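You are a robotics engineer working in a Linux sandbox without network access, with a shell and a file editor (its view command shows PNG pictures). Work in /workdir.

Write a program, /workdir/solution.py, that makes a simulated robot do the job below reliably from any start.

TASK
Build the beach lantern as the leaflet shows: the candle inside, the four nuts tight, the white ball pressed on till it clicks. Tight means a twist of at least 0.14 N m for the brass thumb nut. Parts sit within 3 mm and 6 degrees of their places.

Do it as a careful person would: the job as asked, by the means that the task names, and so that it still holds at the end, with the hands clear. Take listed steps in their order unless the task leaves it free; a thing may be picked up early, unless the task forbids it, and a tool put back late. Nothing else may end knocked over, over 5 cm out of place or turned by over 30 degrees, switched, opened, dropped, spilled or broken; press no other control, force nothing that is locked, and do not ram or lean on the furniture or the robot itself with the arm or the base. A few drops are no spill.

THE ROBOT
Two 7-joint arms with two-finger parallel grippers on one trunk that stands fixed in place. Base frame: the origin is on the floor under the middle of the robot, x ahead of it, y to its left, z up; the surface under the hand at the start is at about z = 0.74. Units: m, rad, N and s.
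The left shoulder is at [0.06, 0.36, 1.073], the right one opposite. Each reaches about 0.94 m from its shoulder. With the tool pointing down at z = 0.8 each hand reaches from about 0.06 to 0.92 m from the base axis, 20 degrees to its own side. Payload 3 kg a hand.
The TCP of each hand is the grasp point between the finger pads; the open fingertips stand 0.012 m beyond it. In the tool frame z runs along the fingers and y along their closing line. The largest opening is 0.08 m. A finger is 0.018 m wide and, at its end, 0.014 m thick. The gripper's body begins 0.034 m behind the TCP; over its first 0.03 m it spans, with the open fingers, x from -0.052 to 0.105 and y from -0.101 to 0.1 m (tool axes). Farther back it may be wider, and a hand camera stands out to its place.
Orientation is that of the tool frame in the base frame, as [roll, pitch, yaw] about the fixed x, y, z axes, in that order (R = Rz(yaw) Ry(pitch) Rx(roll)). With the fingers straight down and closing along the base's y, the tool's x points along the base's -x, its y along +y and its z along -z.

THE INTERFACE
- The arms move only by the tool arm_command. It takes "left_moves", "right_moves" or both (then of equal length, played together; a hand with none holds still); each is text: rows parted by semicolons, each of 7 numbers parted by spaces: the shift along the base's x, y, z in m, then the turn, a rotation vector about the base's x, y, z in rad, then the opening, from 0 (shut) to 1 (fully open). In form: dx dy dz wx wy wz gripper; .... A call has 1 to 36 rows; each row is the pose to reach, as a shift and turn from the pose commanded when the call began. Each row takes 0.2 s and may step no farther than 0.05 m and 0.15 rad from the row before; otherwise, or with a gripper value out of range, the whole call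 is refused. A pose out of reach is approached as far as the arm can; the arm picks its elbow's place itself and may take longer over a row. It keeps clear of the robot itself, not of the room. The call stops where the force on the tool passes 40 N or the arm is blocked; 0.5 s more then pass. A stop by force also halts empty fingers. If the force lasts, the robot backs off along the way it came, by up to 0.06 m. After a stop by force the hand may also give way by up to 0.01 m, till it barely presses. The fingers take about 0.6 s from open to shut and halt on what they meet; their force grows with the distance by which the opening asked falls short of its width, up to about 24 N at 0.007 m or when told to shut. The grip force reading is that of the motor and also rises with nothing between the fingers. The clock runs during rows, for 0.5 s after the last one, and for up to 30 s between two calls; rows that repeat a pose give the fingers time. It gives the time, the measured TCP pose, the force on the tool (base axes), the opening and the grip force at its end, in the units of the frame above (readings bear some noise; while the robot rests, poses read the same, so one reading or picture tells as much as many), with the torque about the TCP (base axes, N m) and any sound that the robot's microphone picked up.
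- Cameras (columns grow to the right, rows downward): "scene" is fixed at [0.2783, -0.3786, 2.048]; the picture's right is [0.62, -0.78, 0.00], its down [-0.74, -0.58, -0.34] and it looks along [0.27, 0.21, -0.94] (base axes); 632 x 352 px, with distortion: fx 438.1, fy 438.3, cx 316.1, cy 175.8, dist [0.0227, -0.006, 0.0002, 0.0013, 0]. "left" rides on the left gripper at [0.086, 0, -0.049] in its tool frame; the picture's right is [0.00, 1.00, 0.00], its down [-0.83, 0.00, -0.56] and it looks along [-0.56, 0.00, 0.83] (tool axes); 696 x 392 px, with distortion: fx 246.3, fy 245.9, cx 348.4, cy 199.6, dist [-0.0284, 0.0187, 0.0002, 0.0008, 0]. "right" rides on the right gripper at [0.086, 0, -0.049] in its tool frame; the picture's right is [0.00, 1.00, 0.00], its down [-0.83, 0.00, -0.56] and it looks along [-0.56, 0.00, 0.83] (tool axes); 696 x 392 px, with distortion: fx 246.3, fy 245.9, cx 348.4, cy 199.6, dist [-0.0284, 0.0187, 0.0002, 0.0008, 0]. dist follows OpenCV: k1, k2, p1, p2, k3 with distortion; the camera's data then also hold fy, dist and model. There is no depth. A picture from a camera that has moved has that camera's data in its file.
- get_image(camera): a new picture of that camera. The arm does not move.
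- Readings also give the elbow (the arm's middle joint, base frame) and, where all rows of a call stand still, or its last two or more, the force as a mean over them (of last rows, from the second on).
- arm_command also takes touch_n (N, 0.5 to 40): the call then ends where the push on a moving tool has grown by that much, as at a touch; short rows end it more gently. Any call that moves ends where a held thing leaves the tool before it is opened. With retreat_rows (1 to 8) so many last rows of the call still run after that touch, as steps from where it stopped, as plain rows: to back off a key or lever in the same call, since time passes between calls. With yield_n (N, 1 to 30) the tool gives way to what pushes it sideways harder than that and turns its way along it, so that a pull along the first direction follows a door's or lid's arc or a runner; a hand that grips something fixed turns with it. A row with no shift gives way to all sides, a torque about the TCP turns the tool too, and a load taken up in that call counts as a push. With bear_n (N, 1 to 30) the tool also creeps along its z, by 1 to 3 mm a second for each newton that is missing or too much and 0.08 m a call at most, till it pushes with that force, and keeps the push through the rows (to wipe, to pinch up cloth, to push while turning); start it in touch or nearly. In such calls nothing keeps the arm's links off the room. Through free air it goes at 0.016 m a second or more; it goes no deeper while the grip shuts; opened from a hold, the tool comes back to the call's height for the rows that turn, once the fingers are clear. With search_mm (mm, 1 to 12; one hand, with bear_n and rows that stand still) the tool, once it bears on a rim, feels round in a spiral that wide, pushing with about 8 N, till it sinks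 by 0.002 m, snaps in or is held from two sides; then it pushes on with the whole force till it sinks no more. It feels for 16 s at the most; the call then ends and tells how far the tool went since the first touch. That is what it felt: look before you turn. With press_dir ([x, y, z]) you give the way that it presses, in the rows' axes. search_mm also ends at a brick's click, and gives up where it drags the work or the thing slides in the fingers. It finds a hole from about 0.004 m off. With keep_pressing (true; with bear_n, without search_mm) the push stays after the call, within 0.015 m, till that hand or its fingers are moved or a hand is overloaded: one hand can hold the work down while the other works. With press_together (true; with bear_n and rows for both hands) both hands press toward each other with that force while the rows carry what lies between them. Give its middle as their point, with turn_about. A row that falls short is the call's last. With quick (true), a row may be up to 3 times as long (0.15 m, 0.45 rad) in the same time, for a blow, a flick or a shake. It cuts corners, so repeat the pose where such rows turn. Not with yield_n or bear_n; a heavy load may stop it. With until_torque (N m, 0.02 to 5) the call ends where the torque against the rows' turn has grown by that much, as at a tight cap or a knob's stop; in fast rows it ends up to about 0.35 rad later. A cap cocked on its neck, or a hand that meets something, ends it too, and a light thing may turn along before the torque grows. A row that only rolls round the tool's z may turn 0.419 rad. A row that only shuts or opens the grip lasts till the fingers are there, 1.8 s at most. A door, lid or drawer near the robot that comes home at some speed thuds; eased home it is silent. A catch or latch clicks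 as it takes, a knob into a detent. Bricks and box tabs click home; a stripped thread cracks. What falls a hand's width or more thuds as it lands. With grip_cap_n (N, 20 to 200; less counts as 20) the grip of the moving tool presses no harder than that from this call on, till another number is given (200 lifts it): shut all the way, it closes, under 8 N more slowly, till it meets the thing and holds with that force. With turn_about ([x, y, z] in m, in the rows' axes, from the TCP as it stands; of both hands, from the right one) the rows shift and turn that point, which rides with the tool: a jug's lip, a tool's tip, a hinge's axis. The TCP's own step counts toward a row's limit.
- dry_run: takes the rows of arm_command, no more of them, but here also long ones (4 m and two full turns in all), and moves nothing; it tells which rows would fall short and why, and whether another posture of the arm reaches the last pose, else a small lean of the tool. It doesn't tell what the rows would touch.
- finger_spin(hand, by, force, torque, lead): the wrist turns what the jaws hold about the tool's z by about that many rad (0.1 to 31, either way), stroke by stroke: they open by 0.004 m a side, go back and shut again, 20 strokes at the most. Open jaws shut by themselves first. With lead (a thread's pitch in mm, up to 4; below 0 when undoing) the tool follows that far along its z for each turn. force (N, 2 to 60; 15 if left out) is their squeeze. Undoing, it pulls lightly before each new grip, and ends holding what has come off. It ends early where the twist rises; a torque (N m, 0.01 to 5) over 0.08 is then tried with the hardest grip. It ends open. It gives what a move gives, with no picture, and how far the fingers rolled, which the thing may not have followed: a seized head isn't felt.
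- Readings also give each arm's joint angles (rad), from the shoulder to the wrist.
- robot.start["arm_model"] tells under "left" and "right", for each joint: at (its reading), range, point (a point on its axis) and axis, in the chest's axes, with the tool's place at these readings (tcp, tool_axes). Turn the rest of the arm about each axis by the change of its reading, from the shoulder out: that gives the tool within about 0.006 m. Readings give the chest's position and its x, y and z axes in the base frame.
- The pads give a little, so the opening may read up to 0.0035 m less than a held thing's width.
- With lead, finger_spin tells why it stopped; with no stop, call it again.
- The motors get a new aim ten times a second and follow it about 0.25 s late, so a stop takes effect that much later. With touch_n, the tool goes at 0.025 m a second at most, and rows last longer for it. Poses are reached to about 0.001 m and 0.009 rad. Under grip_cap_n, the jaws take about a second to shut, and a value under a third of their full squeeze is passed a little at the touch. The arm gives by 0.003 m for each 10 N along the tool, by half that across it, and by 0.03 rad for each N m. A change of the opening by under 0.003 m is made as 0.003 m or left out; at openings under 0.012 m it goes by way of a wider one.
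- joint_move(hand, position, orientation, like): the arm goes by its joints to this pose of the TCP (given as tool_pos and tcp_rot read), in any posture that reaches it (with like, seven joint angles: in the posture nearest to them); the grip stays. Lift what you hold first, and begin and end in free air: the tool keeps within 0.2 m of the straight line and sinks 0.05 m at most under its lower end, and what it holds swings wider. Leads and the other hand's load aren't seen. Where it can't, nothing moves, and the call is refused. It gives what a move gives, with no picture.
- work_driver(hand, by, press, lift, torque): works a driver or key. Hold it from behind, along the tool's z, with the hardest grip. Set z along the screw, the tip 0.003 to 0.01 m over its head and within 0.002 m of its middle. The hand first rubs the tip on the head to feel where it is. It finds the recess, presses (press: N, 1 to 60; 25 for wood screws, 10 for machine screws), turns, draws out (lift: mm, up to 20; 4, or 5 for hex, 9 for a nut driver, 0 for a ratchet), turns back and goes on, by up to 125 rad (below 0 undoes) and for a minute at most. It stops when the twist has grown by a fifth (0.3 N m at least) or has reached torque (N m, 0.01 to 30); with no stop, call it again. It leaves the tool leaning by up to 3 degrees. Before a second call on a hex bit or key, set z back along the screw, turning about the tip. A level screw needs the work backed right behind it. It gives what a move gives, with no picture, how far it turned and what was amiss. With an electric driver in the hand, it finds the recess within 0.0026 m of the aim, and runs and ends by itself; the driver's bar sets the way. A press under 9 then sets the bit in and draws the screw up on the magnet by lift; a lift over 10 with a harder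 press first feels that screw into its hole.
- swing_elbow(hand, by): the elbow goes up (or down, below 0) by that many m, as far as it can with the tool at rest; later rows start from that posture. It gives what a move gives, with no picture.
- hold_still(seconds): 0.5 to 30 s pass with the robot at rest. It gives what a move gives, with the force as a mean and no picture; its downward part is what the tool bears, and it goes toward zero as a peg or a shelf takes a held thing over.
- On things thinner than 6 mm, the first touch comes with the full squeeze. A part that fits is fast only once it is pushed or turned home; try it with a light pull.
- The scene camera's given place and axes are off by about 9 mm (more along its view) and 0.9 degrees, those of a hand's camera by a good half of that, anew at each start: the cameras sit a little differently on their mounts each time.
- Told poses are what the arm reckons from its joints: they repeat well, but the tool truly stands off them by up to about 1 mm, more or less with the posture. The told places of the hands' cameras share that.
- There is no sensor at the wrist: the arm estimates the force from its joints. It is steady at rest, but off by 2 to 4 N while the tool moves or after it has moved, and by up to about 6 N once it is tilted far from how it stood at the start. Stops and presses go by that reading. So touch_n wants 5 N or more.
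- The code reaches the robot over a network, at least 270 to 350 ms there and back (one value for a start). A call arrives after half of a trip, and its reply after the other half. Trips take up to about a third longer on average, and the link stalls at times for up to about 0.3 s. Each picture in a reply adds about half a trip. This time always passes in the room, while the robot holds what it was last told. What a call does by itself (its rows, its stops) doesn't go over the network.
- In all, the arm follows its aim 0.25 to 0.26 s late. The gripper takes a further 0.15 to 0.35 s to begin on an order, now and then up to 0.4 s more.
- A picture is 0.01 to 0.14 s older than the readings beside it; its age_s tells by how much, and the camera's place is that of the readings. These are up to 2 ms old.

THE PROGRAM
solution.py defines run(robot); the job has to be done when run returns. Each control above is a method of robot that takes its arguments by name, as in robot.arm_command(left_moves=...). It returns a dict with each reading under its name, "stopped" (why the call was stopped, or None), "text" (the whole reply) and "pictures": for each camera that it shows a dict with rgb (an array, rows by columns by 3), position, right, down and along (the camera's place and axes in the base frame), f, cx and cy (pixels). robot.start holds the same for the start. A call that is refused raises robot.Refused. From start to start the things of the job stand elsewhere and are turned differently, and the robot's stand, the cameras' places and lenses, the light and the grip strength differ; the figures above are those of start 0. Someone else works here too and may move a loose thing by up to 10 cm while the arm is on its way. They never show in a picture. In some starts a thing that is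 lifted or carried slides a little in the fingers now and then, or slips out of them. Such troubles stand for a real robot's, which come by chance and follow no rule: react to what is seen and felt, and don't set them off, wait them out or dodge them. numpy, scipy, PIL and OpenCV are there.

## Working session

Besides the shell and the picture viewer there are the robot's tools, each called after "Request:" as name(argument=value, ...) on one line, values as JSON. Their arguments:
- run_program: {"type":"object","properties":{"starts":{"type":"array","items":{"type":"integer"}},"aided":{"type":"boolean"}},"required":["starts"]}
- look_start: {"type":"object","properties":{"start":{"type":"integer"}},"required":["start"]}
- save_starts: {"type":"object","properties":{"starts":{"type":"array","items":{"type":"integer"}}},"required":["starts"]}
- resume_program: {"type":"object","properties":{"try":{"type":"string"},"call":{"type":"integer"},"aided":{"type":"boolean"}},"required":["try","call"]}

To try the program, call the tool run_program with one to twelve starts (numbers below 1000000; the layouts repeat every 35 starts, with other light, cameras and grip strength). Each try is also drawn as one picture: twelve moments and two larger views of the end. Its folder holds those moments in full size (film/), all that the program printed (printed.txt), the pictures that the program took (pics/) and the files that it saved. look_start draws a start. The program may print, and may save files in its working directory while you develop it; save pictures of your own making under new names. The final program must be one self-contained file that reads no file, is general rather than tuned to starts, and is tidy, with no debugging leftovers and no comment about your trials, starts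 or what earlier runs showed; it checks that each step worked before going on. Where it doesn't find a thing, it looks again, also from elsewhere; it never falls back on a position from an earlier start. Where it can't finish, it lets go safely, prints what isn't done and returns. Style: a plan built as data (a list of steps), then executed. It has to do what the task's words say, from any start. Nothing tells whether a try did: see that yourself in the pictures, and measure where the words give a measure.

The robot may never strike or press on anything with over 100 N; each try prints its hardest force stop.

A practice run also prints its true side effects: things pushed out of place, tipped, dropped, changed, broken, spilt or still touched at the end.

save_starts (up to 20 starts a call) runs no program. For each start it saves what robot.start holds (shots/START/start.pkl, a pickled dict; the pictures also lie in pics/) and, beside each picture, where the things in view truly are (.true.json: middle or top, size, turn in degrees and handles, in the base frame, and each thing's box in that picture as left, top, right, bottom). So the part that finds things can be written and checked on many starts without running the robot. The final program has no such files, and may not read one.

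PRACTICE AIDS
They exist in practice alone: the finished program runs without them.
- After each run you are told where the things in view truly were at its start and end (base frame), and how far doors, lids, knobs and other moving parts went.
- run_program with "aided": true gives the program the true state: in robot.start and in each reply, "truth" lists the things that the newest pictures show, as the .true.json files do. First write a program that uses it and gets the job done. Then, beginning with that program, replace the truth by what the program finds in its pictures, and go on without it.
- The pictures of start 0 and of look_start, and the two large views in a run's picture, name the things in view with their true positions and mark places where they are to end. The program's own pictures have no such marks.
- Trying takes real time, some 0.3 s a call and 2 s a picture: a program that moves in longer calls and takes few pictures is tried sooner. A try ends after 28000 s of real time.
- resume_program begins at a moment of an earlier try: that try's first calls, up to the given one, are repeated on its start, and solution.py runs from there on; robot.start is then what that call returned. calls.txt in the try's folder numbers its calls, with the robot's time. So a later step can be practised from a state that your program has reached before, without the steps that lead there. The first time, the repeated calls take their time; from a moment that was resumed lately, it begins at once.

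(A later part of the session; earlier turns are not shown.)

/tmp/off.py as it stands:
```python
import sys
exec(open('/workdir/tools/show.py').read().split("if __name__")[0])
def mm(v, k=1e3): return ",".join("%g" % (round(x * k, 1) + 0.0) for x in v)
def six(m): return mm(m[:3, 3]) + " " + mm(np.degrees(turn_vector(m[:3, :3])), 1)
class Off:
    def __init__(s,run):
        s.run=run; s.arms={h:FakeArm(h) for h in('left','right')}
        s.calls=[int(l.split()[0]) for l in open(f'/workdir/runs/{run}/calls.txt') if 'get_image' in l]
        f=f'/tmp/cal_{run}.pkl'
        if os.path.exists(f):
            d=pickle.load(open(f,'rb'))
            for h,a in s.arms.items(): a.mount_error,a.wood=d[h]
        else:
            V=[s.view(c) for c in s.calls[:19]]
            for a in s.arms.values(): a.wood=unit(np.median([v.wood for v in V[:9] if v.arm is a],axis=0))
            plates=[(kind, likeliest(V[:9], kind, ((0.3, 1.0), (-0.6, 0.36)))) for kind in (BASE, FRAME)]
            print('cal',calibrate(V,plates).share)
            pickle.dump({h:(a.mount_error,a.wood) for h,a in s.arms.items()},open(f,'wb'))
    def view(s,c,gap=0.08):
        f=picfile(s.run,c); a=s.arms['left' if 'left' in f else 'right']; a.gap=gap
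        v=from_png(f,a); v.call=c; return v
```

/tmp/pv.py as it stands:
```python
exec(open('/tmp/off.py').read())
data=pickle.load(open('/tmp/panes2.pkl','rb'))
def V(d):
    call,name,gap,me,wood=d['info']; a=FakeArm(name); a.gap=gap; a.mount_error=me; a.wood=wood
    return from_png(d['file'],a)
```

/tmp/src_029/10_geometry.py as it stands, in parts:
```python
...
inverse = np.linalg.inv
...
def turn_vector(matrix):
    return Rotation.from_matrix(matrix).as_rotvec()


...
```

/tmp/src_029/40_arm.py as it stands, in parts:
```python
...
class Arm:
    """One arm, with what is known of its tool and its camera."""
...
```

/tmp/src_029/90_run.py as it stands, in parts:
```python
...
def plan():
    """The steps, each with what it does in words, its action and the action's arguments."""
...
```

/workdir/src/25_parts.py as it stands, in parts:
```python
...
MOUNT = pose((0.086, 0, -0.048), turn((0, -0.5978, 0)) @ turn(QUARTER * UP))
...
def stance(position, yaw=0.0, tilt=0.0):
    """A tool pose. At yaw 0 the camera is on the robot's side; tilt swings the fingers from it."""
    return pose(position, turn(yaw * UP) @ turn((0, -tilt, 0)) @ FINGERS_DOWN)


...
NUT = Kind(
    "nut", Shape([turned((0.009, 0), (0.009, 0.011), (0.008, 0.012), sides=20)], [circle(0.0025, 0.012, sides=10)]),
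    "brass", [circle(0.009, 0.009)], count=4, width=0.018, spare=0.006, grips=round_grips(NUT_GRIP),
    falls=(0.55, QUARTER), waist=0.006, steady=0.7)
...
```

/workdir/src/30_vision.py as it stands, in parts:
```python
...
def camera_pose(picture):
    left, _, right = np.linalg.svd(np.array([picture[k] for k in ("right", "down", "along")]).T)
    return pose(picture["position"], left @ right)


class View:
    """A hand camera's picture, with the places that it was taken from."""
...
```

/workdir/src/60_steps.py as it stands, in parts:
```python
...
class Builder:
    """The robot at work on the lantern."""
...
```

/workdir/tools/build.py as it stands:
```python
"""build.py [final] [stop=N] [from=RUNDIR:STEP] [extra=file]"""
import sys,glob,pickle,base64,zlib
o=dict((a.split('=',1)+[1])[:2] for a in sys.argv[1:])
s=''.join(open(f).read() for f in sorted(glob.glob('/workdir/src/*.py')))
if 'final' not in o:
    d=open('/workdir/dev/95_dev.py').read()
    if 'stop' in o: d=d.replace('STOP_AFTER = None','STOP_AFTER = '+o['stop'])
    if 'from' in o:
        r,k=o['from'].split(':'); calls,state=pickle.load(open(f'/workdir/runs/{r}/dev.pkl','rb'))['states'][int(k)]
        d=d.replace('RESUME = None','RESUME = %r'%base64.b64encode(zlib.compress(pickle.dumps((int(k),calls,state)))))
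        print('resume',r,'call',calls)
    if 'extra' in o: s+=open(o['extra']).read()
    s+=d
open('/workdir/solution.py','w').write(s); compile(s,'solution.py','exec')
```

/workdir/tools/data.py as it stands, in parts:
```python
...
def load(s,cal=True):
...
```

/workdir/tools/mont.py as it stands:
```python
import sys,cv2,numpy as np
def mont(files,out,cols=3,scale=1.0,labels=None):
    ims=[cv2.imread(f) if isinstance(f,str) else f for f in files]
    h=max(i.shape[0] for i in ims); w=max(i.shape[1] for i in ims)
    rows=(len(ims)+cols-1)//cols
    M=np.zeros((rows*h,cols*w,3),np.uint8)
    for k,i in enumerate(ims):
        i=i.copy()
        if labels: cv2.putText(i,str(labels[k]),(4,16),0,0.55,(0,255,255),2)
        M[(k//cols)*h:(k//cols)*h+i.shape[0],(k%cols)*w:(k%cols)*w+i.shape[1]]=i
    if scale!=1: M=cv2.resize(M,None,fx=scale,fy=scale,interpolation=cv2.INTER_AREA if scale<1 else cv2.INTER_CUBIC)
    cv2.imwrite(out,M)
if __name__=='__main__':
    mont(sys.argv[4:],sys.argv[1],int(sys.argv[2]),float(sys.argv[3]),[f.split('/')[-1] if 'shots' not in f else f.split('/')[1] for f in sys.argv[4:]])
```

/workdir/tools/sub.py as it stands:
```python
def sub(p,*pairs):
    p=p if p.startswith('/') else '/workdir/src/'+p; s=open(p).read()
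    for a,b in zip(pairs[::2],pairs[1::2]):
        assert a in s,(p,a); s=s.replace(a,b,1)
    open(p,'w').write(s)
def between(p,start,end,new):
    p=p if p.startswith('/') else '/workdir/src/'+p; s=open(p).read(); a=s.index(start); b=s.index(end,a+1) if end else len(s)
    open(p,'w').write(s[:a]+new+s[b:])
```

```bash
cd /workdir; grep -ln "KINDS" tools/*.py dev/*.py /tmp/off.py /tmp/pv.py; sed -i 's/\bKINDS\b/BYNAME/g' $(grep -ln "KINDS" tools/*.py dev/*.py); cat tools/data.py | head -20; time python3 tools/plan.py
```

```text
tools/held.py
tools/plan.py
tools/show.py
dev/95_dev.py
import pickle,sys,glob,time,os
sys.path.insert(0,'/workdir/tools')
exec(''.join(open(f).read() for f in sorted(glob.glob('/workdir/src/*.py'))))
from mont import mont
np.set_printoptions(precision=3,suppress=True,linewidth=200)
SETS={s:'007' for s in (0,1,3,9,11,21)}; SETS.update({s:'008' for s in (4,7,10,13,16,19,22,25,27,30,32)})
class FakeArm:
    def __init__(s,name): s.name=name; s.gap=0.08; s.mount=MOUNT; s.mount_error=np.eye(4); s.held=None; s.wood=unit(np.array([1.0,0.62,0.27]))
def load(s,cal=True):
    log,truth=pickle.load(open(f'/workdir/runs/{SETS[s]}_start{s}/log.pkl','rb'))
    arms={h:FakeArm(h) for h in('left','right')}; V=[]
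    for tag,h,c,r in log:
        if tag not in('survey','cal'): continue
        arms[h].gap=r[h+'_finger_gap']; v=View(c,arms[h]); v.tag=tag; v.h=h; v.r=r; V.append(v)
    if cal:
        E=pickle.load(open('/workdir/tools/E2.pkl','rb'))
        for h in arms: arms[h].mount_error=twist(E[s,h])
    return V,arms,truth
def tp(truth,n,k=0):
    t=[t for t in truth if t['name']==n][k]; return upright(*t['centre'][:2],t['foot_top_z'][0],np.radians(t['yaw']))
0 move ndle 0.49,-0.05|site 0.51,0.01|move nut 0.81,-0.03|move nut 0.88,-0.34|nut r5.3/6 13s
1 site 0.44,0.04|STRETCH0.72|STRETCH0.72|pane r2.7/30|STRETCH0.72|STRETCH0.72 12s
2 move nut 0.49,-0.03|site 0.51,0.02|hood r2.7/14 11s
3 site 0.52,-0.02|move ball 0.88,-0.46|ball r3.6/10 11s
4 site 0.44,0.04|hood r4.1/21 12s
5 site 0.49,0.05|nut r26.9/10|right 89>90|nut r8.8/9|right 90>32|hood r3.5/30 18s
6 site 0.52,-0.02|move nut 0.81,-0.10|hood r2.7/30 15s
7 move nut 0.55,-0.06|site 0.62,-0.04|move nut 0.83,-0.09|nut r2.6/12 15s
8 site 0.50,-0.02 10s
9 site 0.47,0.03|move nut 0.87,-0.12|nut r3.1/30|hood r4.4/11 14s
10 move nut 0.88,-0.30|nut r3.9/6|move ball 0.64,-0.03 16s
11 move ndle 0.53,-0.10|site 0.47,-0.09|move nut 0.87,-0.36 12s
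12 site 0.44,-0.08|nut r2.2/23|right 31>0|move nut 0.90,-0.30|nut r3.6/17|move ball 0.85,-0.37 17s
13 site 0.44,-0.08|move nut 0.90,-0.34|nut r3.3/5|hood r3.6/24 16s
14 site 0.44,-0.09 11s
15 site 0.44,-0.08 10s
16 site 0.52,-0.02|move nut 0.82,-0.05|nut r3.1/29 13s
17 site 0.46,0.05|move nut 0.88,-0.35|nut r3.2/6 13s
18 site 0.51,0.01|move nut 0.78,0.03|nut l4.0/4|move nut 0.86,-0.01|nut r6.9/13|nut r2.5/30|right 30>0|hood r3.4/17 21s
19 move nut 0.53,-0.03|site 0.44,0.02 16s
20 site 0.44,-0.08 10s
21 site 0.52,-0.04|rame r3.2/26|move nut 0.87,0.27 12s
22 site 0.46,0.03|move nut 0.88,0.24|nut l2.9/17 13s
23 move nut 0.52,0.01|site 0.47,-0.03|nut r8.6/5|right 35>23 13s
24 site 0.44,-0.07 9s
25 move ndle 0.43,-0.05|site 0.45,-0.01|move nut 0.82,0.12|move nut 0.78,0.00 19s
26 move nut 0.46,0.04|site 0.49,0.03|move ball 0.69,-0.55|ball r4.6/10 18s
27 move cup 0.50,-0.09|site 0.51,-0.07|move nut 0.89,0.23|nut l3.1/12|move ball 0.89,-0.41|ball r3.0/30 13s
28 site 0.48,-0.02|move ball 0.90,-0.40|ball r3.6/9 12s
29 move ndle 0.49,-0.11|site 0.44,-0.10 13s
30 site 0.44,-0.03 12s
31 move nut 0.47,0.03|site 0.48,0.04|move ndle 0.90,-0.37|ndle r3.6/5|nut l9.2/6|right 89>40 21s
32 site 0.48,-0.03|move cup 0.90,-0.34|cup r3.1/11|move ndle 0.90,-0.43|ndle r2.7/30|STRETCH0.72|STRETCH0.72|pane l2.2/30|move ball 0.81,-0.04 25s
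33 site 0.44,-0.08|move cup 0.88,-0.36|cup r3.1/8 14s
34 move nut 0.51,-0.08|site 0.54,-0.03 10s
real	4m8.572s
user	8m5.575s
sys	0m0.439s
```

```bash
cd /workdir; cat tools/show.py | head -40; sed -n 1,200p src/30_vision.py
```

```text
"""show.py RUN fit [fit ...]   overlays; 'cNNN' shows a whole picture"""
exec(open('/workdir/tools/data.py').read())
BYNAME={k.name:k for k in (BASE,ROD,CUP,CANDLE,POST,PANE,FRAME,NUT,HOOD,BALL)}
def dev(run): return pickle.load(open(f'/workdir/runs/{run}/dev.pkl','rb'))
def getview(run,info):
    call,name,gap,me,wood=info; a=FakeArm(name); a.gap=gap; a.mount_error=me; a.wood=wood
    v=from_png(picfile(run,call),a); v.call=call; return v
def picfile(run,call):
    calls=[int(l.split()[0]) for l in open(f'/workdir/runs/{run}/calls.txt') if 'get_image' in l]
    files=sorted((f for f in glob.glob(f'/workdir/runs/{run}/pics/*t.png') if '/000_' not in f),key=lambda f:int(f.split('/')[-1].split('_')[0]))
    return files[calls.index(call)-len(calls)]
def dots(v,P,size=440):
    c=np.round((P.min(0)+P.max(0))/2); half=int(np.ptp(P,axis=0).max()/2+14); scale=size/(2*half+1)
    im=cv2.resize(cv2.getRectSubPix(np.clip(bgr(v)*1.2,0,255).astype('u1'),(2*half+1,2*half+1),tuple(c.astype(float))),(size,size),interpolation=cv2.INTER_CUBIC)
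    for p in P: cv2.circle(im,tuple((((p-c+half+0.5)*scale-0.5)*4).round().astype(int)),4,(255,0,255),-1,cv2.LINE_AA,2)
    return rot(im)
def tile(v,K,pl,size=440):
    s=Sighting(v,K.shape,lambda x:inverse(v.camera)@pl); P=s.predict(None)
    c=np.round((P.min(0)+P.max(0))/2); half=int(np.ptp(P,axis=0).max()/2+12)
    return cv2.resize(overlay(v,[(K.shape,pl)],half,size/(2*half+1),centre=c),(size,size))
if __name__=='__main__':
    ims=[];L=[]
    for a in sys.argv[1:]:
        if '_' in a: run=a; D=dev(run); continue
        if a[0]=='c': ims.append(rot(cv2.imread(picfile(run,int(a[1:])))))
        elif D['fits'][int(a)][0]=='group':
            how,infos,parts,around,_=D['fits'][int(a)]; v=getview(run,infos[-1]); P=[Part(BYNAME[n],p) for n,p in parts]; A=P+[Part(BYNAME[n],p) for n,p in around]
            px=np.vstack([Sighting(v,q.kind.shape,lambda x:inverse(v.camera)@q.place,[b for o in A if o is not q and o.kind is not BASE for b in o.bodies()]).predict(None) for q in P])
            ims.append(dots(v,px))
        else:
            how,infos,kind,p0,p1=D['fits'][int(a)]; ims.append(tile(getview(run,infos[-1]),BYNAME[kind],p1))
        L.append(run[-2:]+':'+a)
    mont(ims,'/workdir/view/a.png',2 if any(i.shape[1]>500 for i in ims) else 3,1.0,L)

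# ---------------------------------------------------------------------------------------------
# Pictures and edge fitting
# ---------------------------------------------------------------------------------------------

def camera_pose(picture):
    left, _, right = np.linalg.svd(np.array([picture[k] for k in ("right", "down", "along")]).T)
    return pose(picture["position"], left @ right)


class View:
    """A hand camera's picture, with the places that it was taken from."""

    def __init__(self, picture, arm):
        self.arm = arm
        self.gap = arm.gap
        self.held = arm.held and replace(arm.held)
        self.light = (np.asarray(picture["rgb"], np.float32) / 255) ** 2.2
        self.told = camera_pose(picture)
        self.tool = self.told @ inverse(arm.mount)
        self.focal = np.array([picture["f"], picture.get("fy", picture["f"])])
        self.centre = np.array([picture["cx"], picture["cy"]])
        self.distortion = picture.get("dist", np.zeros(5))

    @property
    def camera(self):
        return self.told @ self.arm.mount_error

    def pixels(self, points):
        """Where points in the camera's frame show; far off the picture if they are behind it."""
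        k1, k2, p1, p2, k3 = self.distortion
        x, y = (np.clip(points[..., k] / np.maximum(points[..., 2], 1e-4), -3, 3) for k in (0, 1))
        r2 = x * x + y * y
        radial = 1 + r2 * (k1 + r2 * (k2 + r2 * k3))
        bent = np.stack([x * radial + 2 * p1 * x * y + p2 * (r2 + 2 * x * x),
                         y * radial + p1 * (r2 + 2 * y * y) + 2 * p2 * x * y], axis=-1)
        return np.where((r2 < 4)[..., None], bent * self.focal + self.centre, -1e4)

    def project(self, points):
        return self.pixels(carry(inverse(self.camera), points))

    def inside(self, pixels, border=4):
        return ((pixels > border) & (pixels < np.array(self.light.shape[1::-1]) - 1 - border)).all(axis=-1)

    @cached_property
    def fingers(self):
        return [(solid, self.tool) for solid in finger_solids(self.gap, 0.003)]

    @property
    def load(self):
        return self.held.bodies(self.tool) if self.held else []

    @property
    def hand(self):
        return self.fingers + self.load

    @cached_property
    def wood(self):
        """The colour of the table, in linear light and of unit length."""
        pixels = self.project(grid(TABLE, (0.4, 0.84), (-0.5, 0.33), 0.01))
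        colours = unit(sample(self.light, pixels)[self.inside(pixels)])
        return unit(np.median(np.vstack([colours] + [self.arm.wood] * 150), axis=0))

    def tint(self, name):
        """How surely each pixel has the named colour."""
        log = np.log(cv2.GaussianBlur(self.light, (0, 0), 0.7) / self.wood.astype(np.float32) + 0.003) / 2.2
        red, yellow = log[..., 0] - log[..., 1], log[..., 1] - log[..., 2]
        dark = ramp(np.median(log[..., 1]) - log[..., 1], 0.8, 1.2) * ramp(red, 0, 0.1)
        return {"blue": ramp(-yellow, 0.4, 0.6),
                "green": ramp(-red, 0.15, 0.35) * ramp(yellow - red, 0.05, 0.2) * ramp(yellow, -0.5, -0.35),
                "pale": ramp(-red - yellow, 0.08, 0.25) * ramp(red, -0.4, -0.3),
                "brass": np.maximum(ramp(yellow, 0.15, 0.5), dark),
                "copper": ramp(red, 0.15, 0.35),
                "beech": ramp(red, 0, 0.06) * ramp(-red, -0.2, -0.12)}[name]

    def clear_of(self, bodies):
        """A mask that is zero where the bodies show."""
        mask = np.ones(self.light.shape[:2], np.uint8)
        for solid, place in bodies:
            points = carry(inverse(self.camera) @ place, solid.wire)
            pixels = self.pixels(points)
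            pixels = pixels[pixels[:, 0] > -1e3]
            if len(pixels):
                cv2.fillConvexPoly(mask, cv2.convexHull(pixels.round().astype(np.int32)), 0)
        return cv2.erode(mask, np.ones((5, 5)))


def ramp(values, low, high):
    return np.clip((values - low) / (high - low), 0, 1)


def grid(z, xs, ys, cell):
    return np.stack(np.meshgrid(np.arange(*xs, cell), np.arange(*ys, cell), [z], indexing="ij"), axis=-1)[:, :, 0]


def sample(image, pixels, how=cv2.INTER_LINEAR):
    pixels = pixels.astype(np.float32)
    return cv2.remap(image, pixels[..., 0], pixels[..., 1], how)


class Sighting:
    """One shape in one view; frame(x) gives its pose in the camera's frame for the unknowns x."""

    def __init__(self, view, shape, frame, blockers=()):
        self.view, self.shape, self.frame, self.blockers = view, shape, frame, blockers
        self.points = self.found = self.normals = self.contrast = None

    def predict(self, x):
        """Works out where the unhidden edges should show, and their outward normals."""
        view, frame = self.view, self.frame(x)
        points, tangents, outward = self.shape.outline(inverse(frame)[:3, 3])
        pixels = view.pixels(carry(frame, points))
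        use = view.inside(pixels, 6)
        for solid, place in self.view.fingers + list(self.blockers):
            camera = inverse(place) @ view.camera
            use &= ~solid.hides(camera[:3, 3], carry(camera @ frame, points), 0.0008)
        points, pixels = points[use], pixels[use]
        along = view.pixels(carry(frame, points + 1e-4 * tangents[use])) - pixels
        normals = unit(along[:, ::-1] * (1, -1))
        off = view.pixels(carry(frame, points + 1e-4 * outward[use])) - pixels
        self.points, self.normals = points, normals * np.sign(dot(off, normals))[:, None]
        return pixels

    def strength(self, pixels, offsets):
        """How strong an edge lies at each offset along the normals."""
        line = pixels[:, None] + self.normals[:, None] * offsets[None, :, None]
        across = (self.normals[:, ::-1] * (1, -1))[:, None]
        inner, outer = (sum(sample(self.view.light, line + side * self.normals[:, None] + k * across,
                                   cv2.INTER_CUBIC) for k in (-0.8, 0, 0.8)) / 3 for side in (-0.5, 0.5))
        brightness = np.linalg.norm(inner, axis=-1).mean(axis=1) + 0.01
        step = (inner - outer) / brightness[:, None, None]
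        if self.shape.tone is not None:
            return np.maximum(step @ self.shape.tone, 0)
        # Grain and shadows only change how much of the wood's colour there is, so that counts less.
        wood = self.view.wood
        return np.linalg.norm(step - 0.8 * (step @ wood)[..., None] * wood, axis=-1)

    def search(self, x, window):
        """Finds the edge that lies best within so many pixels of each predicted one."""
        pixels = self.predict(x)
        if not len(pixels):
            self.found, self.contrast = pixels, np.zeros(0)
            return
        offsets = np.arange(-window - 1.5, window + 1.51, 0.25)
        strength = self.strength(pixels, offsets)
        peaks = (strength >= ndimage.maximum_filter1d(strength, 5, axis=1)) & (np.abs(offsets) <= window)
        best = (strength * peaks * np.exp(-0.5 * (offsets / window) ** 2)).argmax(axis=1)
        rows = np.arange(len(best))
        self.contrast = strength[rows, best] * peaks[rows, best]
        weight = np.maximum(strength - 0.6 * self.contrast[:, None], 0) * (np.abs(offsets - offsets[best, None]) <= 1.5)
        self.found = pixels + self.normals * (weight @ offsets / (weight.sum(axis=1) + 1e-9))[:, None]

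    @property
    def strong(self):
        return self.contrast > EDGE_FLOOR

    def misses(self, x):
        """Pixels between the predicted and the found edges."""
        return dot(self.view.pixels(carry(self.frame(x), self.points)) - self.found, self.normals)

    def support(self, x):
        """How clearly the edges show; the few that run across the picture count as much as all together."""
        clear = ramp(self.contrast, 0, 0.15) * (np.abs(self.misses(x)) < 1.2)
        crosswise = self.normals[:, 1] ** 2
        return clear @ crosswise / (crosswise.sum() + 1e-6) + clear.sum() / max(1, len(clear))


class Fit:
    """Fits unknowns, known to be zero within their spreads, to the edges of some sightings.

    One more unknown takes up the part of a pixel by which all outlines seem swollen or shrunk.
    """

    def __init__(self, sightings, spreads, windows=(5, 3, 2, 1.5), start=None):
        spreads = np.append(spreads, 0.3)
        x = np.zeros(len(spreads)) if start is None else np.append(start, 0)

        def misses(values):
            return [s.misses(values[:-1]) + values[-1] for s in sightings]

        for window in windows:
            for sighting in sightings:
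                sighting.search(x[:-1], window)
            strong = np.concatenate([s.strong for s in sightings])
            miss = np.concatenate(misses(x))
            slopes = np.array([(np.concatenate(misses(x + 1e-6 * e)) - miss) / 1e-6 for e in np.eye(len(x))]).T
            step = np.zeros(len(x))
            for scale in np.geomspace(window, max(0.6, window / 3), 6):
                weight = strong / (1 + ((miss + slopes @ step) / scale) ** 2) ** 2
                information = slopes.T @ (slopes * weight[:, None]) + np.diag(spreads ** -2)
                step = -np.linalg.solve(information, slopes.T @ (weight * miss) + x / spreads ** 2)
            x = x + step
        self.x = x[:-1]
        self.surprise = ((x / spreads) ** 2).sum()
        agreeing = [s.strong & (np.abs(miss) < 0.9) for s, miss in zip(sightings, misses(x))]
        self.count = int(sum(a.sum() for a in agreeing))
        self.share = self.count / max(1, sum(len(a) for a in agreeing))
        self.shares = [a.mean() if len(a) else 0.0 for a in agreeing]
```

```bash
cd /workdir; cat > tools/replay.py <<'EOF'
"""replay.py RUN...: the real Builder fed with the nearest stored picture of a finished run"""
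exec(open('/workdir/tools/data.py').read())
import json
def job(run):
    files=sorted((f for f in glob.glob(f'/workdir/runs/{run}/pics/*t.png') if '/000_' not in f),key=lambda f:int(f.split('/')[-1].split('_')[0]))
    def pic(f):
        d=json.load(open(f[:-4]+'.json')); d['rgb']=cv2.imread(f)[...,::-1]; return d
    tools=[camera_pose(json.load(open(f[:-4]+'.json')))@inverse(MOUNT) for f in files]
    class R:
        start={f'{h}_{k}':v for h in('left','right') for k,v in (('tool_pos',[0.55,0.15 if h=='left' else -0.35,1.07]),('tcp_rot',[np.pi,0,np.pi]),('finger_gap',0.08),('joint angles',[0]*7))}
    R.start['pictures']={h:dict(zip(('right','down','along','position'),(stance(R.start[h+'_tool_pos'])@MOUNT)[:3].T)) for h in ('left','right')}
    at=[0]; out=[]
    def play(s,poses,**o):
        s.tool=s.reading=poses[-1]; s.gap=s.opening; return False
    def look(s):
        if s.held and s.opening==0: s.gap=s.held.kind.width
        c=[(np.linalg.norm((tools[k]-s.tool)[:3,3])+0.03*np.linalg.norm(turn_vector(tools[k][:3,:3]@s.tool[:3,:3].T))+0.0004*abs(k-at[0]),k) for k in range(max(0,at[0]-1),min(len(files),at[0]+25)) if s.name in files[k].split('/')[-1]]
        d,k=min(c)
        if d>0.03: out.append('lost%d/%.0f'%(k,d*1e3))
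        at[0]=k+1; v=View(pic(files[k]),s); s.tool=s.reading=v.tool; return v
    def spin(s,*a): s.opening=s.gap=NUT.opening; s.look(); return 0.1,True
    Arm.play=play; Arm.look=look; Arm.untwist=lambda *a:0; Arm.holds=lambda s:s.held is not None; Arm.spin=spin
    b=Builder(R); t0=time.time()
    for name,action,*args in plan():
        try: action(b,*args); out.append('.')
        except Trouble as e: out.append('FAIL %s: %s'%(name,e)); break
    return '%s %s %.0fs'%(run,''.join(out),time.time()-t0)
if __name__=='__main__':
    import multiprocessing as mp
    for r in mp.Pool(2).imap(job,sys.argv[1:]): print(r,flush=True)
EOF
for s in 200 202 204 205 206 207 209; do echo $s $(wc -l < runs/029_start$s/printed.txt); done; cat runs/029_start200/pics/$(ls runs/029_start200/pics | grep json | sed -n 5p) | head -c 700; time timeout 560 python3 tools/replay.py 029_start200 029_start202 029_start204 029_start206
```

```text
200 2
202 3
204 2
205 1
206 3
207 3
209 3
{"position": [0.5944, 0.0502, 1.0977], "right": [0.0014, 1.0, 0.0008], "down": [0.8272, -0.0015, 0.562], "along": [0.562, -0.0002, -0.8272], "f": 246.3, "cx": 348.4, "cy": 199.6, "fy": 245.9, "dist": [-0.0284, 0.0187, 0.0002, 0.0008, 0], "model": "radial", "age_s": 0.025}029_start200 .............FAIL screw nut 1 on: the nut slides past its thread, so it is upside down 61s
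029_start202 .............FAIL screw nut 1 on: the nut does not show in its place 44s
029_start204 .lost21/36FAIL bring the base within reach: the candle is not where it was 35s
029_start206 ............FAIL lay the top frame on: the top frame is not where it was 53s
real	1m55.368s
user	3m14.187s
sys	0m1.457s
```

```bash
cd /workdir; python3 - <<'EOF'
exec(open('/workdir/tools/sub.py').read())
sub('/workdir/tools/replay.py',"import json\n","import json\nTHREAD_START=-1\n",
"    for name,action,*args in plan():\n","    for name,action,*args in plan():\n        if args and args[0].kind is NUT: args[0].sure=-1\n",
"out.append('FAIL %s: %s'%(name,e)); break","out.append('FAIL %s: %s'%(name,e))")
EOF
cat runs/029_start20{0,2,4,5,6,7,9}/printed.txt | cut -c1-150;  time timeout 560 python3 tools/replay.py 029_start205 029_start200
```

```text
Could not screw nut 4 on: the nut won't go in.
The lantern is built.
Could not screw nut 3 on: the nut is not where it was.
Could not screw nut 4 on: the lantern is not to be seen.
The lantern is built.
Could not stand the candle in the cup: the candle is not where it was.
The lantern is built.
The lantern is built.
Could not lay the top frame on: the top frame is not where it was.
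Could not screw nut 4 on: the hand met something on its way to the nut.
The lantern is built.
Could not slide post 1 over its rod: the left hand was stopped on its way.
Could not slide post 2 over its rod: the left hand was stopped on its way.
The lantern is built.
Could not set the cup into the base: the cup is not where it was.
Could not slide pane 4 into its grooves: the pane is not where it was.
The lantern is built.
029_start205 .......................FAIL press the ball till it clicks: no click was heard. 70s
029_start200 .................lost192/255lost211/36FAIL tighten nut 1: the lantern is not to be seenFAIL tighten nut 2: the lantern is not to be seen....FAIL press the ball till it clicks: no click was heard. 78s
real	1m18.955s
user	2m26.927s
sys	0m0.758s
```

```bash
cd /workdir; python3 tools/build.py final; cp solution.py /tmp/final_030.py; rm -rf /tmp/src_030; cp -r src /tmp/src_030; wc -l solution.py
```

```text
1982 solution.py
```

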